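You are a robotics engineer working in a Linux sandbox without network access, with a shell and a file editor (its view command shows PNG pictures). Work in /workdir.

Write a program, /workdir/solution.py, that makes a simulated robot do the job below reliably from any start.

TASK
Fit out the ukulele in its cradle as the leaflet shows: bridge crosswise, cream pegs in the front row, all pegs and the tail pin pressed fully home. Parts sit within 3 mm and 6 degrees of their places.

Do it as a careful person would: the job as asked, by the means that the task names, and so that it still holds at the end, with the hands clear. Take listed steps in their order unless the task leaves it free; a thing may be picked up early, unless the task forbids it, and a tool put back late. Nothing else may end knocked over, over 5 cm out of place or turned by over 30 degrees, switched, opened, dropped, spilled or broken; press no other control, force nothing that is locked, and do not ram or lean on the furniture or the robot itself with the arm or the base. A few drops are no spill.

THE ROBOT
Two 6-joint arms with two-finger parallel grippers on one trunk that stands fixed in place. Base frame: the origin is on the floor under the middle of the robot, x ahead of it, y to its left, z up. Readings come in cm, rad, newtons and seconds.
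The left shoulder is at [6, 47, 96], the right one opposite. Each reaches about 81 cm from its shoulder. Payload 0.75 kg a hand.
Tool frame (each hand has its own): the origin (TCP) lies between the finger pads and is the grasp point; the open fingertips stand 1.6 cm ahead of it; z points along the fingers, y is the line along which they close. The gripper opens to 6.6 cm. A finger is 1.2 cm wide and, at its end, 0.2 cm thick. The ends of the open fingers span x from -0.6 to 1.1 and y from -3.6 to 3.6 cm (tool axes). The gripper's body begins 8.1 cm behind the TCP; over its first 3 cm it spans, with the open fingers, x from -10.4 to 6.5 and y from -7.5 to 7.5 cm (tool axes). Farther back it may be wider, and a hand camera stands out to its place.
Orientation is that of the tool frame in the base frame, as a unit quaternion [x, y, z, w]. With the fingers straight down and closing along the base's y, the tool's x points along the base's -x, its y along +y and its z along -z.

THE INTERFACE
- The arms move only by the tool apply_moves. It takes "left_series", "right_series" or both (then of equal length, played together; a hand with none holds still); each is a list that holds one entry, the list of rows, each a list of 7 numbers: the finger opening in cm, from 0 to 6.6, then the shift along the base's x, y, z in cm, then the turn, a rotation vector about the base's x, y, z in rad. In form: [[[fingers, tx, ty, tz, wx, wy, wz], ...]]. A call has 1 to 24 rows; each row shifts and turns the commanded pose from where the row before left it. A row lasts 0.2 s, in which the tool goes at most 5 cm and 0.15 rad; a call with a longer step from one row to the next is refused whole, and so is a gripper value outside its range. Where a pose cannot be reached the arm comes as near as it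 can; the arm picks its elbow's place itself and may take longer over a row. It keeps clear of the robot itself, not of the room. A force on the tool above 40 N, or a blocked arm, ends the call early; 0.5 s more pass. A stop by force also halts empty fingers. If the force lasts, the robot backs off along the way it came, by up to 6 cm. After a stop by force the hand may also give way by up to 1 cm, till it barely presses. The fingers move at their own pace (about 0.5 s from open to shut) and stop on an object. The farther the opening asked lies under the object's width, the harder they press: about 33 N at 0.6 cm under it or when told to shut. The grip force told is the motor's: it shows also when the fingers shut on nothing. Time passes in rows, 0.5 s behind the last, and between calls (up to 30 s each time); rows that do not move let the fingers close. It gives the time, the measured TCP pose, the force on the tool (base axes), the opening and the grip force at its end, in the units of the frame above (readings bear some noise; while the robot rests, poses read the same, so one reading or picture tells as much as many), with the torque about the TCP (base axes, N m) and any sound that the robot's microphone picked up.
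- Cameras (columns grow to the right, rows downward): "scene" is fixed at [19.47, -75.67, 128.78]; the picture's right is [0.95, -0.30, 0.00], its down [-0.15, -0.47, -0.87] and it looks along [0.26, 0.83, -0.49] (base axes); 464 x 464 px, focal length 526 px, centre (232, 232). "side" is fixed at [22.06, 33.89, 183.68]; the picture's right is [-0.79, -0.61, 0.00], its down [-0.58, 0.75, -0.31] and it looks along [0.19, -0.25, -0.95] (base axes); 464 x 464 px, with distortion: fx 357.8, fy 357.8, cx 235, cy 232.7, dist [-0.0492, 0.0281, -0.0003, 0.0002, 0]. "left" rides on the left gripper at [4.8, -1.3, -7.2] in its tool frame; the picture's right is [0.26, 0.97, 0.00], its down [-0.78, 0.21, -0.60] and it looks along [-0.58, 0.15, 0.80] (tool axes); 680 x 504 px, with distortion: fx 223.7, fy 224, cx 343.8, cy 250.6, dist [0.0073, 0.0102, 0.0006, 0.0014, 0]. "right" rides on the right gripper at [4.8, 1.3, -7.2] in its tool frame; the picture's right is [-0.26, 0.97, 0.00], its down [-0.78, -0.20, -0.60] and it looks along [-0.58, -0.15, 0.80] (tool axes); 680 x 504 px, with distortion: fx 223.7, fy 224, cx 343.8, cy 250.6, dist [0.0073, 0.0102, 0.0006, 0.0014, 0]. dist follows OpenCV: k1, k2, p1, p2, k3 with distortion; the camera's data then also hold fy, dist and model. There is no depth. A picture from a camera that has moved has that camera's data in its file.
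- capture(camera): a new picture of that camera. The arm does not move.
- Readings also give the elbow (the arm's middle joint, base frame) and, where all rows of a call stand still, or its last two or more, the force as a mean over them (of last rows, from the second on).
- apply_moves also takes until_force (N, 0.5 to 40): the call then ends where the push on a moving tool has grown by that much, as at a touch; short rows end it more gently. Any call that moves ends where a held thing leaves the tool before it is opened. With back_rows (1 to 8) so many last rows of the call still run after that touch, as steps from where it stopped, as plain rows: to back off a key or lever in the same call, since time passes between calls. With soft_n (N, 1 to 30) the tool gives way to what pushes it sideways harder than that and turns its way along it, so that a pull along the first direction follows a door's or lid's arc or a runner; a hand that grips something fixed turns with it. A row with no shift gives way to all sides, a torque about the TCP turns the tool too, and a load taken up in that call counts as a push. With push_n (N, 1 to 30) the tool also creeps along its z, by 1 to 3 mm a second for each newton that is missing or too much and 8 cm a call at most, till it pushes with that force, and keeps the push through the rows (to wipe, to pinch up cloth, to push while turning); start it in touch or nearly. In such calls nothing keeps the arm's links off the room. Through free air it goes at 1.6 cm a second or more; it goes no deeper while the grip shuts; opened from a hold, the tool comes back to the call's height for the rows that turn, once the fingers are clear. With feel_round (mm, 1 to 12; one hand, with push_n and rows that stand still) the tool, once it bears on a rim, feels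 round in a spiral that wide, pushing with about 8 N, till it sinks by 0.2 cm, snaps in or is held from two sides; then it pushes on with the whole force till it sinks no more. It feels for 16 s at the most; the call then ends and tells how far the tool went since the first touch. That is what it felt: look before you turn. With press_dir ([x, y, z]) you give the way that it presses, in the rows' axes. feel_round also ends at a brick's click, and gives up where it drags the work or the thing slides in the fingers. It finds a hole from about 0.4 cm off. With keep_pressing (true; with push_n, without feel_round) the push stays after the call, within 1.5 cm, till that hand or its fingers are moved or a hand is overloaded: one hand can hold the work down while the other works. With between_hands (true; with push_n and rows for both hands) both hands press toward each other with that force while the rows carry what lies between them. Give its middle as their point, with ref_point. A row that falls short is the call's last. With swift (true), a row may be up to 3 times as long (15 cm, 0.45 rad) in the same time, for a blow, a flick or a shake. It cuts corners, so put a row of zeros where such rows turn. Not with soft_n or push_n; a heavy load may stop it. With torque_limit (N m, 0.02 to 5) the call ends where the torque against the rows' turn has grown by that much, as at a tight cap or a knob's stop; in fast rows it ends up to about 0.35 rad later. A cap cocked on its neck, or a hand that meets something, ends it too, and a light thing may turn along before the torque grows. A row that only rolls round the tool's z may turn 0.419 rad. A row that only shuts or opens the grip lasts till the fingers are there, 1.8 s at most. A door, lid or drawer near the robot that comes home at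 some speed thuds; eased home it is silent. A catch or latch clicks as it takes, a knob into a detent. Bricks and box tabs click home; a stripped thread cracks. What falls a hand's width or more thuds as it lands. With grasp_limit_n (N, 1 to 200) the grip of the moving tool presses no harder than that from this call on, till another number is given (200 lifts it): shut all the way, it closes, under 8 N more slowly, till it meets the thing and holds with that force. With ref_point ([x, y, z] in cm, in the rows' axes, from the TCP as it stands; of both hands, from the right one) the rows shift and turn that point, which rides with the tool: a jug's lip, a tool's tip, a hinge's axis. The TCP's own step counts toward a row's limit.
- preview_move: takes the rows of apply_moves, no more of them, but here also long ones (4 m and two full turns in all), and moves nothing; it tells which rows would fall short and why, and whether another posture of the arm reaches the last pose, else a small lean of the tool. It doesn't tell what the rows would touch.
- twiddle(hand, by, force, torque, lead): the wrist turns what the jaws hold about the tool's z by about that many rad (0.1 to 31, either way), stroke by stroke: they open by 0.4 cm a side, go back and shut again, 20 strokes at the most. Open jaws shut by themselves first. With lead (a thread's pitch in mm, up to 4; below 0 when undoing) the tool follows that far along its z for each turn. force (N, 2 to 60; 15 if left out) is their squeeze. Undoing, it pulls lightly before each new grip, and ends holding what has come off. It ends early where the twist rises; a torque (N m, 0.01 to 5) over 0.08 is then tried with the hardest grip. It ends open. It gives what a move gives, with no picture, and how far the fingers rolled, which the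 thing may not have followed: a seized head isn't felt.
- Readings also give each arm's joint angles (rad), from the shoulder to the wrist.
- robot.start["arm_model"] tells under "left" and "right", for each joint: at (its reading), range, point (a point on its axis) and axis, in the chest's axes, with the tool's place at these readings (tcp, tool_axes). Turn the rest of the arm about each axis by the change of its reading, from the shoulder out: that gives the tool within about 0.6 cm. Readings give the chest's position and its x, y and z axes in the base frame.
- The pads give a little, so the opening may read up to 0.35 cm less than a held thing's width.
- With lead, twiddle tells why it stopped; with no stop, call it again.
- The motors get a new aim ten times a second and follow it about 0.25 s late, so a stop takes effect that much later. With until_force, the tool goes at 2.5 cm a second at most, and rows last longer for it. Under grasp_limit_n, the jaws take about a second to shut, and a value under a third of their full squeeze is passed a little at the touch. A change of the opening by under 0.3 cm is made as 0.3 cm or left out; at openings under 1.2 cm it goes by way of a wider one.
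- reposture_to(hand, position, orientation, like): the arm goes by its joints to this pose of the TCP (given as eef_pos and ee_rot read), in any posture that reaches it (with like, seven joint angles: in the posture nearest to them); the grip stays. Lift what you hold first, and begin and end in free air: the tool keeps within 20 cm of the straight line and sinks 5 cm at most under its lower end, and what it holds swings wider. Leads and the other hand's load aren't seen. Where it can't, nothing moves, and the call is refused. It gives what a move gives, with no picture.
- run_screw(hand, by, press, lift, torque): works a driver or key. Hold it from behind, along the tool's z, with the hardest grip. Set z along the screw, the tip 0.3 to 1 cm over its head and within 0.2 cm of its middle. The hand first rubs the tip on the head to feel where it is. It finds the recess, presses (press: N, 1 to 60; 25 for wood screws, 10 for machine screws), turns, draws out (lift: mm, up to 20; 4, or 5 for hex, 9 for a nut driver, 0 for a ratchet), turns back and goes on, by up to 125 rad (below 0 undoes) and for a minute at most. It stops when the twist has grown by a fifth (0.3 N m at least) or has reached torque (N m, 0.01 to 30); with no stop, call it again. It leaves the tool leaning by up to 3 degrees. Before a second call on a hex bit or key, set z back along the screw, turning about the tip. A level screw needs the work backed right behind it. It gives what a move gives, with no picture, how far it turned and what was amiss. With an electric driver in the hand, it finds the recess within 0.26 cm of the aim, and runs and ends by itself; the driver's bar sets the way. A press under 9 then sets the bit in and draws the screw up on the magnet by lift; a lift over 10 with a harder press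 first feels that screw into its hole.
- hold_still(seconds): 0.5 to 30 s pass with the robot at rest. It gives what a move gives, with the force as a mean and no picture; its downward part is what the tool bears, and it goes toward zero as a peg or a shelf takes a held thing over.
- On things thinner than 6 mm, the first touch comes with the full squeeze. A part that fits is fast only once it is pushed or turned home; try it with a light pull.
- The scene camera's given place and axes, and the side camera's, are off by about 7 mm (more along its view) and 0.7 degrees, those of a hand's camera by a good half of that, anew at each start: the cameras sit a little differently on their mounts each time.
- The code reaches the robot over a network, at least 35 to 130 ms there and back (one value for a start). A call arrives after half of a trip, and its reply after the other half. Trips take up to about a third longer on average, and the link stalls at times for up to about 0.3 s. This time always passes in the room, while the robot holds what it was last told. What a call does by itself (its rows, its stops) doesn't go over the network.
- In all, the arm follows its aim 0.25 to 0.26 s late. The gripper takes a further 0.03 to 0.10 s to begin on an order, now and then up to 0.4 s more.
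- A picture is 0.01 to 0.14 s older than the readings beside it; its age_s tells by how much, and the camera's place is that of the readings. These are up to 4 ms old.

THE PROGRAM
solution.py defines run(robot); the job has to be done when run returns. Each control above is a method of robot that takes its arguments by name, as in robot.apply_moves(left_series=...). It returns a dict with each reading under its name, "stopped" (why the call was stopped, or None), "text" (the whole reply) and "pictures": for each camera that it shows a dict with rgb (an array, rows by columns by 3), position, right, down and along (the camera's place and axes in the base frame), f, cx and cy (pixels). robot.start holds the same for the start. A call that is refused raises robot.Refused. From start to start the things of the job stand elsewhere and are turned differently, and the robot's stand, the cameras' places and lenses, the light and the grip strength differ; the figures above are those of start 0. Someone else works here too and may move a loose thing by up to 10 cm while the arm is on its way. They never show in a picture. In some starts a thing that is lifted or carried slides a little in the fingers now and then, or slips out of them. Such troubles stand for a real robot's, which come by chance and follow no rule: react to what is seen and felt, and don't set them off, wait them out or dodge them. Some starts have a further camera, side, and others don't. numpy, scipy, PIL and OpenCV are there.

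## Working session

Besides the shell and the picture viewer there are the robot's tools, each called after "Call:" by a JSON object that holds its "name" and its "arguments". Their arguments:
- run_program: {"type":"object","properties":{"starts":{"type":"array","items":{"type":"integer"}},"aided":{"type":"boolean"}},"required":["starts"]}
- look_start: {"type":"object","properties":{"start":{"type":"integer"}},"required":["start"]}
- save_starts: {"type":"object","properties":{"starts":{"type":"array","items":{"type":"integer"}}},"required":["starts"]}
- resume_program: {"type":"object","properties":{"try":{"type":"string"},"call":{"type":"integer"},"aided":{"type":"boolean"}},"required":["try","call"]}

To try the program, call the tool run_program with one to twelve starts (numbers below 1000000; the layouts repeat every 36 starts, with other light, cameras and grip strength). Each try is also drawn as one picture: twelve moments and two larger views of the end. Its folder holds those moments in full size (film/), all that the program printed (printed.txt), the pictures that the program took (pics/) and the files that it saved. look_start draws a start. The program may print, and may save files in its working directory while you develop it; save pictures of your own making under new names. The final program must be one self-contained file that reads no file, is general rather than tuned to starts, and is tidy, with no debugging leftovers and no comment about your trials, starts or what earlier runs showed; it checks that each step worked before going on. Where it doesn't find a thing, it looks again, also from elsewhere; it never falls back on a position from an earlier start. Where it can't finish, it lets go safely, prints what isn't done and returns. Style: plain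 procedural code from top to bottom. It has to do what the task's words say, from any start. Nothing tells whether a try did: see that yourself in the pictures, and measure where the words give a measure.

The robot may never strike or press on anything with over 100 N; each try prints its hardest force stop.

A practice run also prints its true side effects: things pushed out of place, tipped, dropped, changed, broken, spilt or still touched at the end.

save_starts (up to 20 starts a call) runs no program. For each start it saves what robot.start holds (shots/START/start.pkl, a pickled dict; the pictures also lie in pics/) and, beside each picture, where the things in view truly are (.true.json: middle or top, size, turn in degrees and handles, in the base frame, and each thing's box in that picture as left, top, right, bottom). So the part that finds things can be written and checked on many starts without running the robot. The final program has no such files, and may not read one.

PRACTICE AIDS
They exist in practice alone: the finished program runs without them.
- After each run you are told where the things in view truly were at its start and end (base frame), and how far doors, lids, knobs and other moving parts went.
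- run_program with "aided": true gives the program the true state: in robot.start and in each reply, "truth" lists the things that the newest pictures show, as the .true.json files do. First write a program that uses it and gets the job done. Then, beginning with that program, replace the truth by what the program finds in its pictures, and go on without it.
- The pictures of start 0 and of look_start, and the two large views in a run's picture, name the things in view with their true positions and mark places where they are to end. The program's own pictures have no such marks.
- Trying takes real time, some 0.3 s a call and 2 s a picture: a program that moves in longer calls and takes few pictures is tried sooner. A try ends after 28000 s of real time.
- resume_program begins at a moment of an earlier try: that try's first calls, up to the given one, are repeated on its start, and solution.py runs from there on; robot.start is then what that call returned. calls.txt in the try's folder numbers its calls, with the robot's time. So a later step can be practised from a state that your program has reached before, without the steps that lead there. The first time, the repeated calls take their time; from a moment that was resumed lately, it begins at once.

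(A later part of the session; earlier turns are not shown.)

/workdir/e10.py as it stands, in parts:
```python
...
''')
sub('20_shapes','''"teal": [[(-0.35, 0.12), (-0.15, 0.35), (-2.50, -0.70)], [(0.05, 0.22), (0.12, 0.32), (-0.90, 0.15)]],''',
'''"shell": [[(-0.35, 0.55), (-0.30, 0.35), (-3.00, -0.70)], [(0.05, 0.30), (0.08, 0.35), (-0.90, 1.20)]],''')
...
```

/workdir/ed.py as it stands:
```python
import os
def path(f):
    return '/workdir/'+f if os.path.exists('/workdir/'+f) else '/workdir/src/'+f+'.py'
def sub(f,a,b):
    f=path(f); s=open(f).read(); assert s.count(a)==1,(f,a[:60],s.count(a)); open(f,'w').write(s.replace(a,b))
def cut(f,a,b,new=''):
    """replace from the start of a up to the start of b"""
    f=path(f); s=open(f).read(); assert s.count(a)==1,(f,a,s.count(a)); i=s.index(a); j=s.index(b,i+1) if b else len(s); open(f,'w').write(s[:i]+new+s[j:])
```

```bash
cd /workdir && cat src/60_plan.py src/70_survey.py src/80_job.py
```

```text
# ---------------------------------------------------------------- choosing hand, grip and way

AWKWARD, HOPELESS = 12.0, 50.0
FINGER_ROOM = 0.5


def gripper_points(opening):
    """Points on the gripper in the tool's frame, and the room that each needs below it."""
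    fingers = [(x, side * (opening / 2 + share * (0.18 + 0.44 * back)), 1.6 - back) for back in (0, 0.5, 1.2, 2.2, 3.5, 5, 7)
               for x in np.linspace(-0.165 - 0.36 * back, 0.84 + 0.2 * back, 3 + int(back)) for share in (0, 1) for side in (-1, 1)]
    body = [(x, y, z) for x in np.linspace(-10.4, 6.5, 9) for y in np.linspace(-7.5, 7.5, 8) for z in (-8.1, -15)]
    points = np.array(fingers + body)
    return points, 0.12 * (1.6 - points[:, 2])


def widened(heights, by):
    size = 2 * int(round(by / MAP_STEP)) + 1
    return cv2.dilate(heights, cv2.getStructuringElement(cv2.MORPH_ELLIPSE, (size, size)))


def headroom(heights, tools, points, room):
    """The least gap under the points of each of a stack of tools."""
    placed = np.einsum("nij,kj->nki", tools[:, :3, :3], points) + tools[:, None, :3, 3]
    return (placed[..., 2] - under(heights, placed) - room).min(1)


def strain(arm, tools):
    """How awkward each of a stack of tool poses is for the arm."""
    wrist = tools[..., 0, 3] - arm["links"]["hand"] * tools[..., 0, 2]
    total = np.maximum((23 - wrist) / 1.5, 0) ** 2 + HOPELESS * (wrist < 19)
    for q in (joints_for(arm["links"], tools), joints_for(arm["links"], as_read(arm, tools))):
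        inside = np.minimum(q - arm["links"]["limits"][:, 0], arm["links"]["limits"][:, 1] - q).min(-1)
        excess = [(0.95 - q[..., 2]) / 0.3, (0.6 - q[..., 2]) / 0.08, (0.7 - q[..., 4]) / 0.3, (0.3 - q[..., 4]) / 0.04, (np.abs(q[..., 3]) - 0.7) / 0.7,
                  (np.abs(q[..., 3]) - 1.4) / 0.1, (np.abs(q[..., 5]) - 1.2) / 1.5, (0.2 - inside) / 0.05]
        total = total + sum(np.maximum(e, 0) ** 2 for e in excess) / 2 + HOPELESS * ((q[..., 2] < 0.3) | (q[..., 4] < 0.2))
    return total


def grips_of(part, tumbled):
    """Poses of the tool in the part's frame, the width that each pinches, and its drawback.
    The fingers had better reach past the axis of a round part, which they would else squeeze away."""
    grips = []
    for point, closing, width, drawback in part["pinches"]:
        for y in (closing, -closing):
            for tilt in range(-180, 180, 5) if tumbled else range(-60, 61, 5):
                axes = turn(-y * tilt * DEG) @ np.c_[np.cross(y, -UP), y, -UP]
                past = 0.35 * is_round(part) * axes[:, 2] * [1, 1, 0]
                grips.append((pose(point + past - axes @ FINGERTIP, axes), width, drawback))
                if is_round(part):
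                    grips.append((pose(point - axes @ FINGERTIP, axes), width, drawback + 0.1 + 25 * past @ past))
    return [np.array(column) for column in zip(*grips)]


def twins(part, T):
    return np.array([T @ spin("z", degrees) for degrees in range(0, 360, part["alike"])])


def grip_costs(arm, grips, poses, heights, spare):
    """The cost of each grip on a part at each pose, with the fingers that much wider open than the part."""
    tools = poses[:, None] @ grips[0]
    tilt, skewed = np.arcsin(np.clip(-tools[..., 2, 0], -1, 1)) / DEG, np.abs(tools[..., 2, 1])
    excess = [(tilt - 12) / 42, (12 - tilt) / 25, (tilt - 35) / 17, (-20 - tilt) / 3, (skewed - 0.12) / 0.2]
    costs = strain(arm, tools) + sum(np.maximum(e, 0) ** 2 for e in excess) + HOPELESS * ((tools[..., 2, 2] > -0.45) | (skewed > 0.4))
    for width in np.unique(grips[1]):
        rows = (costs < HOPELESS) & (grips[1] == width)
        for by, gap in ((0.2, 0.0), (0.6, 0.2)) if rows.any() else ():
            room = headroom(widened(heights, by), tools[rows], *gripper_points(min(width + spare, WIDE_OPEN)))
            costs[rows] += np.minimum((np.maximum(gap - room, 0) / 0.1) ** 2, 2 * HOPELESS if gap == 0 else 1.5)
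    return costs


def outward(arm, T):
    return unit((T[:3, 3] - arm["links"]["shoulder"]) * [1, 1, 0])


def far_side(arm, part, seat):
    """From a seat's middle toward its edge or corner that is farthest from the shoulder, in the seat's axes."""
    way = outward(arm, seat) @ seat[:3, :3]
    return (way if is_round(part) else np.sign(way)) * [1, 1, 0]


def canted(arm, part, seat, cant, points):
    """The part at its seat with its far side dipped by the cant, raised till the lowest of the points is level with the seat."""
    T = pose(axes=turn(np.cross(UP, far_side(arm, part, seat) * [*cant, 0]) * DEG))
    return seat @ shifted(T, -carry(T, points)[:, 2].min() * UP)


def seatings(arm, part):
    """The ways in which an arm may bring a part into its seat."""
    return [dict(pose=canted(arm, part, seat, cant, corners_of(part["form"])), cant=cant, drawback=1.5 * k)
            for seat in twins(part, place_of(part["host"]) @ part["seat"] @ pose(0.25 * UP)) for k, cant in enumerate(part["cants"])]


def goal_costs(arm, grips, goals, heights):
    costs = grip_costs(arm, grips, np.array([goal["pose"] for goal in goals]), heights, FINGER_ROOM)
    return costs + [[goal["drawback"]] for goal in goals]


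def plan_transfer(world, part, goals=None, start=None):
    """The best hand and grip to take the part from where it is, or from the start, to its seat or to one of the goals.
    Grips that were tried before cost more."""
    heights, starts, plans = height_map(world, part), twins(part, place_of(part) if start is None else start), []
    grips = grips_of(part, lean(starts[0]) > 45)
    for arm in world["arms"]:
        ends = goals or seatings(arm, part)
        picks, places = grip_costs(arm, grips, starts, heights, 2 * FINGER_ROOM), goal_costs(arm, grips, ends, heights)
        for tool in part["tried"]:
            picks += np.exp(-((starts[:, None] @ grips[0] - tool)[..., :3, :3] ** 2).sum((-1, -2)) / 0.15)
        total = picks.min(0) + places.min(0) + grips[2]
        k = total.argmin()
        plans.append(dict(arm=arm, grip=grips[0][k], width=grips[1][k], cost=total[k], start=starts[picks[:, k].argmin()],
                          goal=ends[places[:, k].argmin()]["pose"]))
    return min(plans, key=lambda plan: plan["cost"])


def best_goal(world, part, goals):
    """The goal that suits the grip in which the part is held."""
    grips = inv(part["local"])[None], np.array([part["pinched"]])
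    return goals[goal_costs(part["hand"], grips, goals, height_map(world, part)).argmin()]


def reach_for(arms, point):
    """The arm that best puts its fingertips on a point, and the most upright pose in which it does so with ease."""
    tilts, options = np.arange(0, 55, 5), []
    for arm in arms:
        tools = np.array([pointing(arm, *point, tilt, 1) @ pose(-FINGERTIP) for tilt in tilts])
        costs = strain(arm, tools) + (tilts / 25) ** 2
        options.append((costs.min(), arm, tools[costs.argmin()]))
    return min(options, key=lambda option: option[0])[1:]


def travel(world, arm, goal, load=None):
    """Takes the hand to the goal, as high over the things as it and its load need."""
    regain(world, arm)
    points, room = gripper_points(arm["width"])
    if load is not None:
        corners = carry(load["local"], corners_of(load["form"]))
        points, room = np.r_[points, corners], np.r_[room, np.zeros(len(corners))]
    heights, here, best = widened(height_map(world, load), 1.5), arm["local"], None
    for level in max(here[2, 3], goal[2, 3]) + np.array([0, 2, 4, 7, 11, 16]):
        way = [shifted(T, (level - T[2, 3]) * UP) for T in (here, goal)]
        path = path_through(dict(arm, q=joints_for(arm["links"], as_read(arm, way[0])), local=way[0]), way[1:], 1.5)
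        tools = np.array([twisted(tool_at(arm["links"], q), misreading(arm)) for q in path])
        gap = min(headroom(heights, tools, points, room).min(), 1.5)
        if best is None or gap > best[0] + 0.1:
            best = gap, [T for T, end in zip(way, (here, goal)) if level - end[2, 3] > 0.5]
        if gap >= 1.5:
            break
    return move(world, arm, *best[1], goal)


# ---------------------------------------------------------------- finding the things

# Places (x, y, z, tilt) from which a hand's camera takes in the table.
STATIONS = {"left": [(48, 10, 98, 15), (42, 5, 96, 0), (44, 36, 98, 0), (52, 36, 98, 25), (34, 28, 96, 0)],
            "right": [(48, -10, 98, 15), (42, -5, 96, 0), (44, -36, 98, 0), (52, -30, 98, 20), (34, -24, 96, 0)]}
PARKED = {"left": (36, 46, 102, 0), "right": (36, -46, 102, 0)}


def park(world, arm):
    if not arm.get("parked"):
        travel(world, arm, pointing(arm, *PARKED[arm["name"]]))
        arm["parked"] = True


def call_up(world, arm):
    """Gives an arm the table to itself."""
    for other in world["arms"]:
        if other is not arm:
            park(world, other)
    if arm.get("parked"):
        arm.update(parked=False, astray=True)


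def stock(world, view, holder):
    """Enters what stands in a holder, which is turned whichever way round the picture bears out. A part that was taken out may lie elsewhere."""
    parts = [part for part in world["parts"] if part.get("kept", [None])[0] is holder and not known(part)]
    fingers = [(view["fingers"], place_of(view["arm"]))]
    ways = [holder["local"] @ spin("z", degrees) for degrees in (0, 180)]
    shares = np.array([[fit(view, part["form"], place_of(holder["on"]) @ way @ part["kept"][1], spread(0.2, 1), fingers, tries=1)["share"]
                        for part in parts] for way in ways])
    best = shares.sum(1).argmax()
    if shares[best].sum() > 0.3 * len(parts) + 0.25:
        holder.update(local=ways[best], stocked=True)
        for part, share in zip(parts, shares[best]):
            if share > 0.6 or "hand" not in part:
                put(world, part, place_of(holder) @ part["kept"][1], lever(spread([0.04, 0.04, 0.02], [1.5, 1.5, 5]), -1.3 * UP), holder)
        for part, share in zip(parts, shares[best]):
            if "hand" in part:
                search(world, view, part, max(0.65, share + 0.1))


def unstock(world, holder):
    holder.update(stocked=False, local=None)
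    for part in world["parts"]:
        if part["on"] is holder:
            part.update(on=None, local=None)


def take_stock(world, view):
    """Checks or finds all that stands free on the table."""
    for thing in world["things"].values():
        if "form" not in thing or "done" in thing or thing.get("stocked") or thing["name"] == "ukulele" and view["arm"]["placed"]:
            continue
        if thing["name"] in ("rack", "block"):
            if search(world, view, thing):
                stock(world, view, thing)
        elif "kept" not in thing or "hand" in thing and thing["on"] is not thing["kept"][0]:
            review(world, view, thing)


def survey(world, enough, jitter=0.0):
    """Looks over the table from one station after another till there is enough."""
    for arm in world["arms"]:
        for k, (x, y, z, tilt) in enumerate(STATIONS[arm["name"]]):
            if enough(arm, k):
                break
            call_up(world, arm)
            travel(world, arm, pointing(arm, x + jitter, y + 2 * jitter, z - abs(jitter), tilt))
            take_stock(world, look(world, arm))


def set_up(robot):
    """The world before anything is seen: the table, the hands, and the parts with their seats, in the leaflet's order."""
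    world = dict(robot=robot, things={}, cov=np.zeros((0, 0)), parts=[], heard="", begun=False)
    put(world, add_thing(world, "table"), pose([50, 0, TABLE_HEIGHT]), spread([0, 0, 0.5], 0))
    world["arms"] = [add_arm(world, hand) for hand in ("left", "right")]
    ukulele, rack, block = (add_thing(world, name, **KINDS[name]) for name in ("ukulele", "rack", "block"))

    def add_part(name, kind, host, place, kept=None):
        part = add_thing(world, name, kind=kind, host=host, seat=pose(place), tried=[], **KINDS[kind])
        if kept:
            part["kept"] = kept[0], pose(kept[1])
        world["parts"].append(part)
        return part

    soundboard = add_part("soundboard", "soundboard", ukulele, (0, 0, -0.6))
    add_part("fretboard", "fretboard", ukulele, (0, -21.15, 0))
    add_part("nut", "nut", ukulele, (0, NUT_SLOT, -0.6))
    add_part("saddle", "saddle", soundboard, (0, 0, 1.2), (block, (0, 3, 0.5)))
    add_part("tail pin", "tail pin", ukulele, (0, TAIL_HOLE, -1.35), (rack, (0, -10, 0.4)))
    for k, (x, y) in enumerate(MEDALLION_PITS):
        add_part(f"medallion {k + 1}", "medallion", ukulele, (x, y, -0.6))
    for colour, x in PEG_ROWS.items():
        for k, y in enumerate(PEG_COLUMNS):
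            add_part(f"{colour} peg {k + 1}", f"{colour} peg", ukulele, (x, y, -1.35), (rack, (2.75 * np.sign(x), 10 - 5 * k, 0.4)))
    return world


# ---------------------------------------------------------------- the job


def missing(world):
    return [thing for thing in world["things"].values() if not known(thing)]


def find(world, part):
    """Looks for a part round where it last was, then over the whole table."""
    for dx, dy, height in ((0, 0, 9), (-4, 7, 12), (-4, -7, 12), (-9, 0, 16), (6, 0, 12)) if "last" in part else ():
        arm, tool = reach_for(world["arms"], np.r_[part["last"][:2] + [dx, dy], TABLE_HEIGHT + 3 + height])
        call_up(world, arm)
        arm["opening"] = WIDE_OPEN
        travel(world, arm, tool)
        take_stock(world, look(world, arm))
        if known(part):
            return True
    for jitter in (0, 3, -3):
        survey(world, lambda arm, k: known(part), jitter)
    return known(part)


def choose_plan(world, part):
    """Straight to the seat, or by way of the table if no one grip will do."""
    plan = plan_transfer(world, part)
    if plan["cost"] > AWKWARD:
        relay = plan_relay(world, part)
        if relay["cost"] + AWKWARD / 2 < plan["cost"]:
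            return relay
    return plan


def carry_out(world, part, plan):
    """One go at a plan, which ends with the hand empty. True if the part was let go in its seat."""
    arm, world["heard"] = plan["arm"], ""
    part["tried"].append(plan["start"] @ plan["grip"])
    picked = pick(world, part, plan)
    if picked and "relay" in plan:
        set_down(world, part, plan["relay"])
    elif picked and install(world, part):
        return True
    if held(part):
        put_aside(world, part)
    if part["on"] is arm:
        if not held(part):
            move(world, arm, shifted(arm["local"], 3 * UP), pace=1.0, free=False)
        part.update(last=place_of(part)[:3, 3], local=None, on=None)
        fingers_to(world, arm, WIDE_OPEN)
    return False


def fit_part(world, part):
    """Takes a part to its seat, and starts anew when it goes astray. A push fit that is in its hole is never drawn out again."""
    for _ in range(12):
        lost = not known(part)
        if lost and not find(world, part):
            return False
        if not (lost and "hand" in part and in_seat(part)):
            plan = choose_plan(world, part)
            if plan["cost"] > HOPELESS:
                return False
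            if not carry_out(world, part, plan):
                continue
        if make_sure(world, part):
            return True
        if part["pushes"] and known(part) and in_seat(part):
            return False
    return False


def run(robot):
    world = set_up(robot)
    for arm in world["arms"]:
        regain(world, arm)
    survey(world, lambda arm, k: k >= 3 and (arm["name"] == "left" or not missing(world)))
    world["begun"] = True
    for part in world["parts"]:
        part["done"] = part["host"].get("done", True) and fit_part(world, part)
    for arm in world["arms"]:
        park(world, arm)
    undone = [part["name"] for part in world["parts"] if not part["done"]]
    print("Not done: " + ", ".join(undone) if undone else "The ukulele is fitted out.")
```

```bash
cd /workdir && cat src/75_hands.py; cat t35.py; cat t38.py; cat sm.py; cat lg.sh
```

```text
# ---------------------------------------------------------------- taking and letting go


def apart(A, B):
    twist = twist_to(A, B)
    return np.array([np.linalg.norm(twist[:3]), np.linalg.norm(twist[3:]) / DEG])


def slackness(part, shift, degrees):
    """The covariance of a held part that may have slid or turned so much between the fingertips."""
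    tool = part["on"]["local"]
    cov = spread([shift, min(shift / 4, 0.03), shift], [min(degrees / 3, 2.5), degrees, min(degrees / 2, 4)], tool[:3, :3])
    return lever(cov, place_of(part)[:3, 3] - carry(tool, FINGERTIP))


def held(part):
    return "hand" in part and part["on"] is part["hand"] and part["hand"]["width"] > 0.5 * part["pinched"]


def see_held(world, part):
    """A look at a held part and at what lies under it. False if the part is no longer in the hand."""
    if not held(part):
        return False
    view = look(world, part["hand"])
    if part["host"] is not world["things"]["ukulele"]:
        locate(world, view, part["host"])
    loosen(world, part, slackness(part, 0.015, 0.4))
    any(locate(world, view, part, 0.45, slackness(part, *slack)) for slack in ((0.3, 8), (0.7, 20)))
    return True


def see_standing(world, arm, part):
    """A look at a part that stands free or in its holder."""
    view, holder = look(world, arm), part["on"]
    part["last"] = place_of(part)[:3, 3]
    if not holder.get("stocked"):
        return review(world, view, part)
    shown = sum(locate(world, view, thing) for thing in world["things"].values() if holder is thing or holder is thing["on"])
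    if shown and not (in_plain_view(world, view, part) and sighting(world, view, part)["share"] < 0.2):
        return True
    unstock(world, holder)
    return False


def pick(world, part, plan):
    """Takes the part with the planned grip. False if it is not where the plan has it, or is not in the hand afterwards."""
    arm, planned = plan["arm"], place_of(part)
    grip = inv(planned) @ plan["start"] @ plan["grip"]
    call_up(world, arm)
    arm["opening"] = min(plan["width"] + 2 * FINGER_ROOM + 0.2, WIDE_OPEN)
    seen = False
    for height in (5, 1.8):
        travel(world, arm, shifted(place_of(part) @ grip, height * UP))
        seen |= see_standing(world, arm, part)
        if not known(part) or np.any(apart(planned, place_of(part)) > [2, 12]):
            return False
    if not seen:
        part.update(on=None, local=None)
        return False
    steer(world, arm, place_of(part) @ grip, 0.18)
    fingers_to(world, arm, 0)
    holder = part["on"]
    part.update(hand=arm, pinched=plan["width"], origins=[dict(pose=place_of(part), drawback=0)] * (holder is world["things"]["table"]))
    off = (inv(arm["local"]) @ place_of(part) @ grip)[:3, 3] * [1, 0, 1]
    put(world, part, arm["local"] @ pose(off) @ inv(grip), np.zeros((6, 6)), arm)
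    loosen(world, part, slackness(part, 0.1, 2))
    move(world, arm, shifted(arm["local"], 3 * UP), pace=1.0, free=False)
    if not held(part) and holder.get("stocked"):
        unstock(world, holder)
    return see_held(world, part)


def let_go(world, part, support):
    """Opens the fingers as wide as there is room for, and lifts the hand off the part."""
    arm, heights = part["hand"], widened(height_map(world, part), 0.2)
    relax(world, arm)
    openings = np.minimum(part["pinched"] + np.array([2.5, 1.6, 1.1, 0.7]), WIDE_OPEN)
    roomy = [w for w in openings if headroom(heights, arm["local"][None], *gripper_points(w))[0] > 0]
    put(world, part, place_of(part), spread(0.15, 3), support)
    fingers_to(world, arm, (roomy or openings[-1:])[0])
    move(world, arm, shifted(arm["local"], 3.5 * UP), pace=1.0, free=False)


# ---------------------------------------------------------------- setting a part into its seat


def seat_of(part, lift=0.0):
    """The part's seat, turned the way round that is nearest to how the part is now."""
    seat = place_of(part["host"]) @ part["seat"]
    yaw = heading(inv(seat) @ place_of(part))
    return seat @ pose(lift * UP) @ spin("z", yaw if is_round(part) else part["alike"] * round(yaw / part["alike"]))


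def over_rim(part):
    """How high the points of the part's foot are over the rim of its seat."""
    return carry(inv(seat_of(part, part["depth"])) @ place_of(part), part["foot"])[:, 2]


def off_seat(part):
    """How far the part's foot is aside of its seat."""
    return np.linalg.norm((carry(inv(seat_of(part)) @ place_of(part), part["foot"]) - part["foot"])[:, :2], axis=1).max()


def proud(part):
    return over_rim(part).max() + part["depth"]


def lead_of(part):
    """From where the part is to land to the middle of its seat."""
    seat = seat_of(part)
    return seat[:3, :3] @ (far_side(part["hand"], part, seat) * [*part["lead"], 0])


def caught(part):
    """Whether the whole foot is under the rim. One that shows below the bottom, or short of the middle, is that much higher."""
    heights, short = over_rim(part), (seat_of(part) - place_of(part))[:3, 3] @ unit(lead_of(part))
    return heights.max() + max(-part["depth"] - heights.min(), 0) + max(short, 0) / 2 < -part["entry"] and off_seat(part) < 0.24 + part["entry"]


def joint_rates(part):
    """How a held part shifts, and turns about the vertical, with each joint."""
    arm = part["hand"]
    points, axes = skeleton(arm["links"], arm["q"])[1:]
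    return np.c_[np.cross(axes, place_of(part)[:3, 3] - misreading(arm)[:3] - points), axes[:, 2]].T


def sink(world, part, by, shift=np.zeros(3), yaw=0.0):
    """Lowers a held part by the shoulder alone, while waist and wrist make up the rest of a shift and a turn.
    The elbow, which sticks, is left alone. Tells how far the part came down."""
    arm, before, rates = part["hand"], place_of(part)[2, 3], joint_rates(part)
    aim = arm["aim"].copy()
    aim[FINE_JOINTS] += np.linalg.solve(rates[:, FINE_JOINTS], [*shift, yaw])
    lag = lag_terms(arm, arm["q"], np.ones(6))[SHOULDER] @ arm["lags"][SHOULDER]
    aim[SHOULDER] = arm["q"][SHOULDER] + lag - by / rates[2, SHOULDER]
    send(world, arm, [(arm["aim"] + aim) / 2, aim])
    return before - place_of(part)[2, 3]


def bottom_out(world, part, most):
    """Lowers a held part till it bears on something, or by that much."""
    push, end = 0.25, place_of(part)[2, 3] - most
    while push < 0.6 and place_of(part)[2, 3] > end and not part["hand"]["astray"]:
        push += 0.15 * (sink(world, part, push) < 0.06)


def line_up(world, part, cant, aside):
    """Brings the held part just over the near side of its seat, far side dipped. Gives the pose in which it is to land."""
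    arm = part["hand"]
    for attempt in range(6):
        seat = seat_of(part, part["depth"])
        landing = shifted(canted(arm, part, seat, cant, part["foot"]), aside - lead_of(part))
        hover = shifted(landing, 0.7 * UP + 0.2 * outward(arm, seat))
        miss = twist_to(place_of(part), hover)
        if attempt and np.linalg.norm(miss[:2]) < 0.35 and abs(miss[2]) < 0.35 and np.linalg.norm(miss[3:]) < 1.5 * DEG:
            break
        if over_rim(part).min() < 0.2:
            move(world, arm, shifted(arm["local"], (0.8 - over_rim(part).min()) * UP), pace=0.4, free=False)
        regain(world, arm)
        steer(world, arm, hover @ inv(part["local"]), 0.2)
        if not see_held(world, part):
            break
    return landing


def feel_in(world, part, landing):
    """Steers the held part down on the landing. From there it slides across the seat till it drops in or gets nowhere."""
    arm, push, stalls, lead = part["hand"], 0.2, 0, lead_of(part)
    for _ in range(30):
        heights = over_rim(part)
        if arm["astray"] or heights.max() < -part["entry"] - 0.18 or stalls > 4 + np.linalg.norm(lead) / 0.06:
            break
        miss = twist_to(place_of(part), shifted(landing, 2 * lead * (stalls > 0)))
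        rates = joint_rates(part)[:3, SHOULDER]
        shift = (0.7 * (miss[:3] - min(miss[2], 0) * rates / rates[2])).clip(-0.08, 0.08) * [1, 1, 0]
        came = sink(world, part, max(push, heights.min() / 2), shift, 0 if is_round(part) or stalls else 0.6 * miss[5])
        if came > 0.05:
            push = 0.2
        elif over_rim(part).min() < -0.04 or push > 0.6:
            push, stalls = push + np.clip(part["bearing"] - push, -0.15, 0.15), stalls + 1
        else:
            push += 0.15


def bear_down(world, arm, goal, newtons):
    """Pushes straight down toward the goal. If nothing snaps, the wrist rocks a little, as only a straight push takes a peg home."""
    if move(world, arm, goal, pace=0.3, free=False, newtons=newtons) and newtons > 12 and "snap" not in world["heard"]:
        aim = arm["aim"].copy()
        aim[PITCH] = arm["q"][PITCH] + bearing_down(arm, newtons)[PITCH]
        send(world, arm, [aim + np.eye(6)[PITCH] * degrees * DEG for degrees in (0, 0, 0.4, 0.8, 0.8, 0.3, -0.3, -0.7, -0.7, 0)])


def push_in(world, part):
    """Takes a part that has entered its seat as far down as the grip will. False if it has come out again."""
    if not part["pushes"]:
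        bottom_out(world, part, over_rim(part).min() + part["depth"] + 0.05)
    for newtons in part["pushes"]:
        bear_down(world, part["hand"], seat_of(part, 0.2) @ inv(part["local"]), newtons)
        if "snap" in world["heard"]:
            break
        if see_held(world, part) and over_rim(part).min() > -0.15:
            return False
    return True


def enter(world, part, cant):
    """Offers the held part to its seat, a little farther off the middle each time, till its whole foot is in."""
    for attempt in range(10):
        aside = 0.05 * np.sqrt(attempt) * np.array([np.cos(2.4 * attempt), np.sin(2.4 * attempt), 0])
        landing = line_up(world, part, cant, aside)
        if held(part):
            feel_in(world, part, landing)
        if not see_held(world, part):
            return False
        if caught(part) and push_in(world, part):
            return True
        if strain(part["hand"], landing @ inv(part["local"])) > HOPELESS:
            break
    return False


def inspect(world, view, part):
    """Measures how high and how straight a part sits in its seat. False if it does not show there."""
    if part["host"] is not world["things"]["ukulele"]:
        locate(world, view, part["host"])
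    T = seat_of(part, 0.2) if known(part) else place_of(part["host"]) @ part["seat"]
    put(world, part, T, spread([0.03, 0.03, 0.2], [2, part.get("rocks", 2), 30 if is_round(part) else 0.5]), part["host"])
    return locate(world, view, part, 0.55, spread([0.1, 0.1, 0.4], 6)) and proud(part) > -0.2


def in_seat(part):
    return over_rim(part).min() < -0.15 and off_seat(part) < 0.3


def overlook(world, part, roll):
    """A slanting look at a part's seat, with the hand rolled by that many degrees."""
    top = carry(place_of(part["host"]) @ part["seat"], corners_of(part["form"])[:, 2].max() * UP)
    arm, tool = reach_for(world["arms"], top + 4 * UP)
    tool = tool @ spin("z", roll)
    call_up(world, arm)
    arm["opening"] = WIDE_OPEN
    travel(world, arm, shifted(tool, 3.5 * tool[:3, 0] * [1, 1, 0]))
    return look(world, arm)


def press(world, part, newtons):
    """Presses on top of a part with the shut fingers."""
    top = corners_of(part["form"])[:, 2].max() * UP
    arm, tool = reach_for(world["arms"], carry(place_of(part), top))
    axes = tool[:3, :3]
    tip = axes @ (FINGERTIP - [np.clip(8 * axes[2, 0], -0.45, 0.45), 0, 0])
    call_up(world, arm)
    arm["opening"] = 0
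    travel(world, arm, pose(carry(place_of(part), top) + 2 * UP - tip, axes))
    look(world, arm)
    steer(world, arm, pose(carry(place_of(part), top) + 0.5 * UP - tip, axes), 0.12)
    look(world, arm)
    bear_down(world, arm, pose(carry(seat_of(part, 0.2), top) - tip, axes), newtons)
    relax(world, arm)
    move(world, arm, shifted(arm["local"], 2.5 * UP), pace=1.0, free=False)
    fingers_to(world, arm, 4)
    return arm


def make_sure(world, part):
    """Checks that a part is home, and presses it while it is in its seat but not home. A push fit is home once it has snapped."""
    arm = part["hand"]
    for newtons in (*part["presses"], None):
        snapped = bool(part["pushes"]) and "snap" in world["heard"]
        seen = inspect(world, look(world, arm), part)
        if "rocks" in part or not (seen or snapped):
            seen = any(inspect(world, overlook(world, part, roll), part) for roll in (80, -80, 40, -40, 0))
        if snapped or seen and proud(part) < part["home"] and lean(inv(seat_of(part)) @ place_of(part)) < 4:
            return True
        if not seen:
            part.update(last=place_of(part)[:3, 3], local=None)
        if not seen or not in_seat(part) or newtons is None:
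            return False
        arm = press(world, part, newtons)


def approach(world, part, goal):
    """Brings the held part over the goal, by way of a place from which the hand is placed against the ukulele."""
    arm, over = part["hand"], shifted(goal, (part["depth"] + 1.4) * UP)
    for offset in (part.get("lookout", (0, 0, 4)), (-4.5, 0, 4), (-7, 0, 9)):
        travel(world, arm, shifted(over, offset) @ inv(part["local"]), part)
        if not see_held(world, part):
            return False
        if arm["placed"]:
            break
    travel(world, arm, over @ inv(part["local"]), part)
    return see_held(world, part)


def install(world, part):
    """Carries the held part to its seat, sets it in and lets go. False if it did not get in."""
    goal = best_goal(world, part, seatings(part["hand"], part))
    if not (approach(world, part, goal["pose"]) and enter(world, part, goal["cant"])):
        return False
    let_go(world, part, part["host"])
    return True


# ---------------------------------------------------------------- setting a part down on the table


def bare_spots(world, arm, part):
    """Places in the middle of the table with room for the part, by a fresh picture. Those near the table's edge come last."""
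    call_up(world, arm)
    travel(world, arm, pointing(arm, *STATIONS[arm["name"]][1]), part if part["on"] is arm else None)
    view, level = look(world, arm), place_of(world["things"]["table"])[2, 3]
    spots = np.array([(x, y, level) for x in range(30, 56, 2) for y in range(-24, 25, 2)])
    room = np.linalg.norm(part["foot"], axis=1).max() + 2.2
    rings = np.vstack([at_height(circle(radius, n=16), 0) for radius in np.arange(0.3, room + 0.5, 0.5)])
    ahead = np.array([(x, y, 0) for x in (-6, -8, -10) for y in range(-8, 9, 2)])
    bare, margin = (lookup(paint_map(view, PAINT["table"]), project(view, spots[:, None] + probes), cv2.BORDER_CONSTANT).mean(1) for probes in (rings, ahead))
    order, chosen = np.argsort(np.linalg.norm(spots[:, :2] - [42, 0], axis=1) + 25 * np.maximum(0.75 - margin, 0)), []
    for spot in spots[order[bare[order] > bare.max() - 0.03]]:
        chosen += [spot] * all(np.linalg.norm(spot - other) > 5 for other in chosen)
    return chosen


def resting(part, spot, tip, yaws):
    return [dict(pose=pose(spot) @ spin("z", yaw) @ lying(part, tip), drawback=AWKWARD / 2 * bool(tip)) for yaw in yaws]


def plan_relay(world, part):
    """The best plan to stand the part on the table where a hand takes it well to its seat, or else to lay it where it can be stood up."""
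    spots, best = bare_spots(world, reach_for(world["arms"], place_of(part)[:3, 3])[0], part), dict(cost=np.inf)
    for tip, period in part["lies"][:1 + (lean(place_of(part)) > 45)]:
        for spot in spots[:4 if tip else None] if best["cost"] > 1.5 * AWKWARD else ():
            for yaw in range(0, period if tip else part["alike"], 45):
                goals = resting(part, spot, tip, range(yaw, 360, period if tip else part["alike"]))
                plan = dict(plan_transfer(world, part, goals), relay=goals)
                if plan["cost"] < best["cost"]:
                    stood = resting(part, spot, 0, range(0, 360, 15)) if tip else None
                    plan["cost"] += plan_transfer(world, part, stood, goals[0]["pose"])["cost"]
                    best = min(best, plan, key=lambda plan: plan["cost"])
    return best


def set_down(world, part, goals):
    """Stands the held part on the table, in the one of the poses that suits the grip. Keeps hold of it if the hand can't get there."""
    arm, table = part["hand"], world["things"]["table"]
    goal = best_goal(world, part, goals)["pose"]
    travel(world, arm, shifted(goal, 2.5 * UP) @ inv(part["local"]), part)
    for gap in (1.0, 0.7):
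        if not see_held(world, part):
            return False
        regain(world, arm)
        steer(world, arm, shifted(goal, gap * UP) @ inv(part["local"]), 0.25)
    bottom_out(world, part, place_of(part)[2, 3] - goal[2, 3] + 1.8)
    if place_of(part)[2, 3] > goal[2, 3] + 2:
        return False
    let_go(world, part, table)
    loosen(world, part, spread([0.2, 0.2, 0.1], 3))
    return review(world, look(world, arm), part)


def put_aside(world, part):
    """Frees the hand of a part that did not get to its place: puts it back where it stood, or else wherever there is room."""
    move(world, part["hand"], shifted(part["hand"]["local"], 3 * UP), pace=1.0, free=False)
    if part["origins"]:
        set_down(world, part, part["origins"])
    if held(part):
        spots = bare_spots(world, part["hand"], part)
        set_down(world, part, [goal for spot in spots for tip, _ in part["lies"][:2] for goal in resting(part, spot, tip, range(0, 360, 45))])


from ws import *
if sys.argv[1]=='ghost':
    for run,name,ks in (('021_start19','nut',(48,52,54,55,70,73,80,82,83)),('021_start14','medallion 1',(75,76,79,82)),('021_start19','medallion 1',(128,129,130,131,132))):
        for k in ks:
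            w,v,D=world_at(run,k,drop=(name,)); w['begun']=True; t=w['things'][name]; t['hand']=v['arm']
            r=search(w,v,t); print(run,k,r,*((place_of(t)[:3,3].round(2),round(lean(place_of(t))),in_seat(t),'%.2f'%sighting(w,v,t)['share']) if r else ()))
else:
    for run in sys.argv[2:]:
        for k in range(8):
            D,_=load(run,k); new=[n for n in D['after'] if n not in D['before'] and kind(n) in('soundboard','fretboard','nut','medallion','rack','block')]
            out=''
            for n in new:
                drop=[n]+[m for m in D['after'] if (n=='rack' and ('peg' in m or 'pin' in m)) or (n=='block' and m=='saddle') or (n=='medallion 1' and m=='medallion 2' and m in new)]
                w,v,D=world_at(run,k,drop=drop); t=w['things'][n]; cr=standing_out(v,t['form'],D['after'][n]); r=search(w,v,t)
                out+=' %s %s c%.2f'%(n[:3],'%.1f'%np.linalg.norm(place_of(t)[:3,3]-D['after'][n][:3,3]) if r else 'MISS',cr)
            if out: print(run[4:],k,out)
from t31 import *
import eng
def setpaint(boxes): eng.PAINT_BOX[PAINT['shell']]=np.array([boxes[0],boxes[-1]],np.float32)
rng=np.random.default_rng(0); good=[i for i in items if not (i[0]=='021_start19' and 127<i[1]<153) and not (i[0]=='021_start14' and 75<i[1]<122) and i[4]>5]
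far=[]
for d in sorted(glob.glob('runs/01[89]_start*')+glob.glob('runs/021_start*')):
    for k in range(7):
        D,_=load(d[5:],k); far+=[(d[5:],k,'far',n,0) for n in D['after'] if 'medal' in n and n not in D['before']]
sets=dict(far=far,stand=[i for i in good if i[2]=='see_standing' and i[4]<35][:60],held=[i for i in good if i[2]=='see_held' and i[4]<24][::2][:60],insp=[i for i in good if i[2]=='inspect'][:30])
def rep(tag,form=KINDS['medallion']['form']):
    print(tag.ljust(8),' '.join('%s %s'%(k,np.percentile(test(form,s)[:,0],[5,20,50]).round(2)) for k,s in sets.items()),flush=True)
if __name__=='__main__':
    V={'old':[[(-0.35, 0.12), (-0.15, 0.35), (-2.50, -0.70)], [(0.05, 0.22), (0.12, 0.32), (-0.90, 0.15)]],
    'now':[[(-0.35, 0.55), (-0.30, 0.35), (-3.00, -0.75)], [(0.11, 0.30), (0.14, 0.38), (-0.90, 1.20)]],
    'dark':[[(-0.35,0.55),(-0.3,0.35),(-3,-0.7)],[(0.05,0.22),(0.12,0.32),(-0.9,0.15)]],
    'both':[[(-0.35,0.55),(-0.3,0.35),(-3,-0.7)],[(0.05,0.3),(0.12,0.35),(-0.9,1.2)]],
    'both2':[[(-0.35,0.55),(-0.3,0.35),(-3,-0.6)],[(0.05,0.3),(0.12,0.35),(-0.9,1.2)]],
    'both3':[[(-0.35,0.55),(-0.3,0.35),(-3,-0.85)],[(0.05,0.3),(0.12,0.35),(-0.9,1.2)]]}
    for k in sys.argv[1:]: setpaint(V[k]); rep(k)
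import sys,glob,re
for d in sorted(glob.glob('runs/%03d_start*'%int(sys.argv[1]))):
    out=[];n=dict(t=0,p=0,f=0,r=0,k=0,s=0); ev=[]; first=0
    for l in open(d+'/log.txt'):
        w=l.split()
        if w[1]=='line_up': n['t']+=1
        elif w[1]=='press': n['p']+=1
        elif w[1]=='find': n['f']+=1
        elif w[1]=='set_down': n['r']+=1
        elif w[1]=='pick': n['k']+=1
        elif w[1]=='call':
            if 'stopped' in l: n['s']+=1
            ev+=re.findall('thud|pop|slip|left the',l)[:1]
        elif w[1]=='fit_part':
            m=re.search(r'===== (.*) (True|False)',l); nm=m[1][:3]+(m[1][-1] if m[1][-1].isdigit() else '')
            odd=''.join(f'{k}{v}' for k,v in n.items() if v>(1 if k in 'tk' else 0))
            if odd or ev or m[2]=='False': out.append(f"{nm}@{first}{'' if m[2]=='True' else ' FAIL'} {odd} {','.join(ev)}".strip())
            n=dict.fromkeys(n,0); ev=[]; first=int(w[0])+1
    print(d[5:],'; '.join(out), ('| open @%d '%first+''.join(f'{k}{v}' for k,v in n.items() if v)) if any(n.values()) else '')
#!/bin/bash
# lg.sh RUNDIR FROM TO [pattern]
awk -v a=${2:--1} -v b=${3:-9999} '$1>=a && $1<=b' /workdir/runs/$1/log.txt | grep -E "${4:-.}" | sed -E 's/, / /g; s/-0\.0([] ])/0\1/g; s/ 0\.0([] ])/ 0\1/g; s/apply_moves //; s/see_held/H/; s/see_standing/S/' | cut -c1-${W:-170}
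```

```bash
cd /workdir && python3 - <<'E'
from ed import *
sub('20_shapes','''[[(-0.35, 0.55), (-0.30, 0.35), (-3.00, -0.75)], [(0.11, 0.30), (0.14, 0.38), (-0.90, 1.20)]]''','''[[(-0.35, 0.55), (-0.30, 0.35), (-3.00, -0.70)], [(0.05, 0.30), (0.12, 0.35), (-0.90, 1.20)]]''')
E
cat ws.py; cat eng.py; time python3 t35.py reg 021_start14 021_start18 021_start19 021_start13 021_start16 021_start17 021_start23 021_start27
```

```text
"""rebuilds a world from a saved look"""
from lv import *
class R: pass
def world_at(run,k,key='after',drop=()):
    D,v=load(run,k); r=R(); r.start=pickle.load(open('/workdir/shots/0/start.pkl','rb')); w=set_up(r); A=D[key]
    arm=w['things'][D['hand']]; table=w['things']['table']; table['local']=D['after']['table']; w['cov'][table['slot'],table['slot']]=spread([0,0,0.05],0)
    arm['mount']=inv(D['after'][D['hand']])@D['cam']; arm['width']=D['width']
    put(w,arm,D['after'][D['hand']],spread(0.15,0.4) if np.abs(D['after'].get('ukulele',np.eye(4))-D['before'].get('ukulele',np.eye(4))).max()>0 else spread(0.4,1.2))
    for n,T in A.items():
        t=w['things'][n]
        if 'form' in t and n not in drop: put(w,t,T,spread(0.05,0.3),table)
    arm['placed']=True; v.update(arm=arm); return w,v,D
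def explain(w,v,name):
    t=w['things'][name]; t['local']=None; H=height_map(w,t); table=w['things']['table']; slant=t.get('slant',np.array([0.02,0.2,0.2])); rough=0.4+np.ptp(corners_of(t['form']))/40
    for T in guesses(w,v,t,H):
        cam=sway(w,table,T[:3,3])-sway(w,v['arm'],T[:3,3]); cov=spread([rough,rough,slant[0]],[*slant[1:],10],about(2,heading(T)*DEG))+cam@w['cov']@cam.T
        f=fit(v,t['form'],T,cov,in_the_way(w,v,t),tries=1); print('  guess',T[:3,3].round(1),round(heading(T)),round(lean(T)),'->',f['pose'][:3,3].round(1),round(heading(f['pose'])),'%.2f/%d worth %.2f'%(f['share'],f['count'],worth(t,f)))
if __name__=='__main__':
    for k in sys.argv[3:]:
        w,v,D=world_at(sys.argv[1],int(k)); print(k); explain(w,v,sys.argv[2])
import sys,glob,time; sys.path.insert(0,'/workdir')
for _f in sorted(glob.glob('/workdir/src/[0-7]*.py')): exec(compile(open(_f).read(),_f,'exec'))
from dv import *
np.set_printoptions(precision=3,suppress=True,linewidth=170)
def vw(p):
    v=read_picture(p); R,t=camof(p); u,_,w=np.linalg.svd(R); v['pose']=pose(t,u@w); return v
def draw(v,placed,others=(),sc=2,reach=2,im=None,gamma=1):
    if im is None: im=cv2.resize((255*(v["rgb"]/255)**gamma).clip(0,255).astype(np.uint8),None,fx=sc,fy=sc,interpolation=cv2.INTER_CUBIC)
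    s=edge_samples(v,placed,others,step=max(1.2,5/sc))
    if len(s['pixels']):
        o,q=find_edges(v,s,reach)
        for p,oo,qq in zip(s['pixels'],o,q):
            c=(0,255,255) if qq>0.25 and abs(oo)<1 else (255,0,255)
            cv2.circle(im,tuple(int(x) for x in np.round(((p+0.5)*sc-0.5)*16)),10,c,-1,cv2.LINE_AA,4)
    return im
def cropat(v,im,P,r,sc,size=400):
    c=(project(v,np.array(P,float))*sc).astype(int); R=int(r*sc); c=np.clip(c,0,[im.shape[1],im.shape[0]])
    im=np.pad(im,((R,R),(R,R),(0,0))); return cv2.resize(im[c[1]:c[1]+2*R,c[0]:c[0]+2*R][::-1,::-1],(size,size),interpolation=cv2.INTER_AREA)
def ortho2(v,xr,yr,z,s,T=np.eye(4)):
    ys=np.arange(yr[1],yr[0],-1/s); xs=np.arange(xr[1],xr[0],-1/s)
    Y,X=np.meshgrid(ys,xs); P=carry(T,np.stack([X,Y,0*X+z],-1)); uv=project(v,P).astype(np.float32)
    uv[carry(inv(v['pose']),P)[...,2]<0.5]=-9
    return cv2.remap(v['rgb'],uv,None,cv2.INTER_CUBIC).clip(0,255).astype(np.uint8)
from scipy.spatial import cKDTree
def ba(build,P,free,items,reaches=(4,3,2,2),psig=0.5,say=True,eps=0.02):
    """items: list of dict(view, T, cov, others, [tie]); build(P)->shape (or build(P,item)). Refines P and each T."""
    P=dict(P); P0=dict(P); n=len(free)
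    for it in items: it.setdefault('T0',it['T'].copy())
    for reach in reaches:
        H=np.eye(n)/psig**2; g=np.array([(P0[k]-P[k])/psig**2 for k in free]); keep=[]; res=[]
        bb=(lambda P,it:build(P,it)) if build.__code__.co_argcount==2 else None
        if not bb: base=build(P); pert=[build({**P,k:P[k]+eps}) for k in free]
        for it in items:
            v=it['view'];T=it['T']
            if bb: base=bb(P,it); pert=[bb({**P,k:P[k]+eps},it) for k in free]
            s=edge_samples(v,[(base,T)],it.get('others',()),step=2)
            if len(s['pixels'])<8: keep.append(None); continue
            o,q=find_edges(v,s,reach); J=np.einsum('ni,nij->nj',s['outward'],pixel_rates(v,s['points'],T[:3,3]))
            K=np.zeros((len(o),n))
            for j,f in enumerate(pert):
                s2=edge_samples(v,[(f,T)],(),step=0.5,margin=0.5)
                dd,ii=cKDTree(np.c_[s2['pixels'],3*s2['outward']]).query(np.c_[s['pixels'],3*s['outward']])
                K[:,j]=np.where(dd<2.5,((s2['pixels'][ii]-s['pixels'])*s2['outward'][ii]).sum(1)/eps,0)
            keep.append((J,K,o,q*s['weight'],np.linalg.inv(it['cov']),twist_to(it['T0'],T)))
        dp=np.zeros(n); dts=[np.zeros(6) for _ in items]
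        for sc in np.geomspace(0.6*reach,0.25*reach,6):
            Hh=H.copy();gg=g.copy();tmp=[];res=[]
            for kk,dt in zip(keep,dts):
                if kk is None: tmp.append(None); continue
                J,K,o,w0,pr,gone=kk; r=o-J@dt-K@dp; w=w0/(1+(r/sc)**2)**2; res.append(r[w0>0.1])
                A=(J.T*w)@J+pr;B=(J.T*w)@K;a=(J.T*w)@o-pr@gone;Ai=np.linalg.inv(A)
                Hh+=(K.T*w)@K-B.T@Ai@B;gg+=(K.T*w)@o-B.T@Ai@a;tmp.append((Ai,B,a))
            dp=np.linalg.solve(Hh,gg); dts=[np.zeros(6) if t is None else t[0]@(t[2]-t[1]@dp) for t in tmp]
        for k,x in zip(free,dp): P[k]+=x
        for it,dt in zip(items,dts): it['T']=twisted(it['T'],dt)
        if say: print('reach',reach,'mad',np.median(abs(np.concatenate(res))).round(3),len(np.concatenate(res)))
    sd=np.sqrt(np.diag(np.linalg.inv(Hh)))
    print(', '.join(f'{k}={P[k]:.3f}({s:.3f})' for k,s in zip(free,sd)))
    return P
import json
class Fake:
    def __init__(s,start): s.start=start
    def capture(s,camera): return dict(pictures={camera:s.next})
def truth(st):
    out={}
    for f in glob.glob(f'/workdir/shots/{st}/pics/*.true.json'):
        for t in json.load(open(f))['things']: out[t['name'],tuple(t['centre'])]=t
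    return list(out.values())
start14 1  blo 0.0 c0.98 fre 0.1 c0.92 nut 0.0 c0.80
start14 2  sou 0.0 c0.97
start14 4  med MISS c0.55
start14 5  rac 0.0 c1.00
start18 0  sou 0.0 c0.99 nut 0.0 c0.89
start18 1  blo 0.1 c0.98 fre 0.1 c0.95 med 0.0 c0.54
start18 2  med MISS c0.64
start18 5  rac 0.1 c0.99
start19 0  sou 0.5 c0.98 fre 0.1 c0.51 nut 0.0 c0.85
start19 1  blo 0.1 c0.99 med 0.0 c0.70 med 0.0 c0.64
start19 5  rac 0.0 c0.99
start13 0  rac 0.0 c1.00 sou 0.1 c0.90 fre 0.1 c0.96
start13 1  med 0.0 c0.59
start13 2  blo 0.0 c0.82 nut 0.0 c0.92 med 0.0 c0.78
start16 0  rac 0.0 c1.00 sou 0.1 c0.79 med 0.0 c0.38
start16 1  fre 0.1 c0.95 nut 0.1 c0.82 med 0.1 c0.64
start16 2  blo 0.0 c1.00
start17 0  sou 0.1 c0.92 med 0.1 c0.65
start17 1  blo 0.1 c0.96 fre 0.0 c0.91 nut 0.0 c0.92
start17 2  med 0.0 c0.66
start17 5  rac 0.1 c0.98
start23 0  sou 0.0 c0.63 fre 0.0 c0.92 med 0.1 c0.71
start23 1  med 0.1 c0.69
start23 4  rac 0.0 c0.99
start27 0  sou 0.1 c0.95 fre 0.1 c0.89 med 0.1 c0.51
start27 1  blo 0.8 c0.58 nut 0.0 c0.90
start27 2  med 0.0 c0.80
start27 4  rac 0.1 c1.00
real	0m30.328s
user	0m32.899s
sys	0m0.471s
```

```bash
cd /workdir && cat /tmp/plan_before.txt | head -40; time python3 t5.py 0 1 2 3 5 15 27 29
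```

```text
0: sou l0.0/13w1.8  fre l11.1/34  nut l167.5/1w0.8  sad l1.9/11w0.4  tai r169.4/5  med l1.1/29  med l0.2/14  bla r0.4/30  bla r0.2/25  bla r0.1/20  bla r0.1/20  cre r0.1/20  cre r0.0/15  cre r0.0/10  cre r0.0/10   2.9
1: sou l1.0/23w1.8  fre l7.1/34  nut l167.4/6w0.8  sad l1.9/11w0.4  tai r169.5/5  med l0.8/29  med l0.3/14  bla r0.4/30  bla r0.2/25  bla r0.1/20  bla r0.1/20  cre r0.1/20  cre r0.0/15  cre r0.0/10  cre r0.0/10   2.8
2: sou l0.2/13w1.8  fre l7.3/34  nut l167.5/1w0.8  sad l1.9/11w0.4  tai r169.5/5  med l1.0/29  med l0.3/14  bla r0.4/30  bla r0.2/25  bla r0.1/20  bla r0.1/20  cre r0.1/20  cre r0.0/15  cre r0.0/10  cre r0.0/10   2.8
3: sou l2.2/23w1.8  fre r0.4/10  nut l168.5/6w0.8  sad l1.8/31w0.4  tai r167.3/5  med r2.2/39  med l0.9/29  bla r0.0/10  bla r0.0/10  bla r0.1/10  bla r0.1/10  cre r0.1/10  cre r0.2/10  cre r0.2/10  cre r0.3/10   3.5
5: sou l1.5/23w1.8  fre r0.3/10  nut l168.8/1w0.8  sad l1.8/31w0.4  tai r167.4/5  med l4.5/44  med r0.5/24  bla r0.0/10  bla r0.0/10  bla r0.1/10  bla r0.1/10  cre r0.1/10  cre r0.2/10  cre r0.2/10  cre r0.3/10   3.4
15: sou l1.6/28w1.8  fre r0.7/5  nut r0.3/11w0.8  sad l1.8/31w0.4  tai r8.0/50  med r0.1/19  med l1.0/29  bla r0.2/10  bla r0.2/10  bla r0.2/10  bla r0.2/10  cre r0.4/10  cre r0.4/10  cre r0.5/10  cre r0.5/10   3.9
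27: sou l0.1/18w1.8  fre r6.3/25  nut l168.1/6w0.8  sad l3.6/16w0.4  tai r168.8/5  med l1.5/34  med l0.6/24  bla r0.2/20  bla r0.1/20  bla r0.0/15  bla r0.0/15  cre r0.0/15  cre r0.0/10  cre r0.0/10  cre r0.1/10   2.9
29: sou l0.1/18w1.8  fre r0.6/25  nut l168.3/1w0.8  sad l1.6/24w4.4  tai r167.9/5  med l1.3/34  med l0.5/19  bla r0.0/10  bla r0.0/10  bla r0.0/10  bla r0.1/10  cre r0.1/10  cre r0.1/10  cre r0.2/10  cre r0.2/10   3.6
0: sou l0.0/13w1.8  fre l11.1/34  nut l167.5/1w0.8  sad l1.9/11w0.4  tai r169.4/5  med l1.1/29  med l0.2/14  bla r0.4/30  bla r0.2/25  bla r0.1/20  bla r0.1/20  cre r0.1/20  cre r0.0/15  cre r0.0/10  cre r0.0/10   3.9
1: sou l1.0/23w1.8  fre l7.1/34  nut l167.4/6w0.8  sad l1.9/11w0.4  tai r169.5/5  med l0.8/29  med l0.3/14  bla r0.4/30  bla r0.2/25  bla r0.1/20  bla r0.1/20  cre r0.1/20  cre r0.0/15  cre r0.0/10  cre r0.0/10   3.8
2: sou l0.2/13w1.8  fre l7.3/34  nut l167.5/1w0.8  sad l1.9/11w0.4  tai r169.5/5  med l1.0/29  med l0.3/14  bla r0.4/30  bla r0.2/25  bla r0.1/20  bla r0.1/20  cre r0.1/20  cre r0.0/15  cre r0.0/10  cre r0.0/10   3.8
3: sou l2.2/23w1.8  fre r0.4/10  nut l168.5/6w0.8  sad l1.8/31w0.4  tai r167.3/5  med r2.3/39  med l0.9/29  bla r0.0/10  bla r0.0/10  bla r0.1/10  bla r0.1/10  cre r0.1/10  cre r0.2/10  cre r0.2/10  cre r0.3/10   4.8
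5: sou l1.5/23w1.8  fre r0.3/10  nut l168.8/1w0.8  sad l1.8/31w0.4  tai r167.4/5  med l4.7/44  med r0.5/29  bla r0.0/10  bla r0.0/10  bla r0.1/10  bla r0.1/10  cre r0.1/10  cre r0.2/10  cre r0.2/10  cre r0.3/10   4.7
15: sou l1.6/28w1.8  fre r0.7/5  nut r0.3/11w0.8  sad l1.8/31w0.4  tai r8.6/50  med r0.1/19  med l1.1/34  bla r0.2/10  bla r0.2/10  bla r0.2/10  bla r0.2/10  cre r0.4/10  cre r0.4/10  cre r0.5/10  cre r0.5/10   4.9
27: sou l0.1/18w1.8  fre r6.3/25  nut l168.1/6w0.8  sad l4.1/-16w0.4  tai r168.8/5  med l1.8/34  med l0.6/24  bla r0.2/20  bla r0.1/20  bla r0.0/15  bla r0.0/15  cre r0.0/15  cre r0.0/10  cre r0.0/10  cre r0.1/10   4.0
29: sou l0.1/18w1.8  fre r0.6/25  nut l168.3/1w0.8  sad l1.6/24w4.4  tai r167.9/5  med l1.3/34  med l0.5/19  bla r0.0/10  bla r0.0/10  bla r0.0/10  bla r0.1/10  cre r0.1/10  cre r0.1/10  cre r0.2/10  cre r0.2/10   4.6
real	0m34.927s
user	0m33.433s
sys	0m1.002s
```

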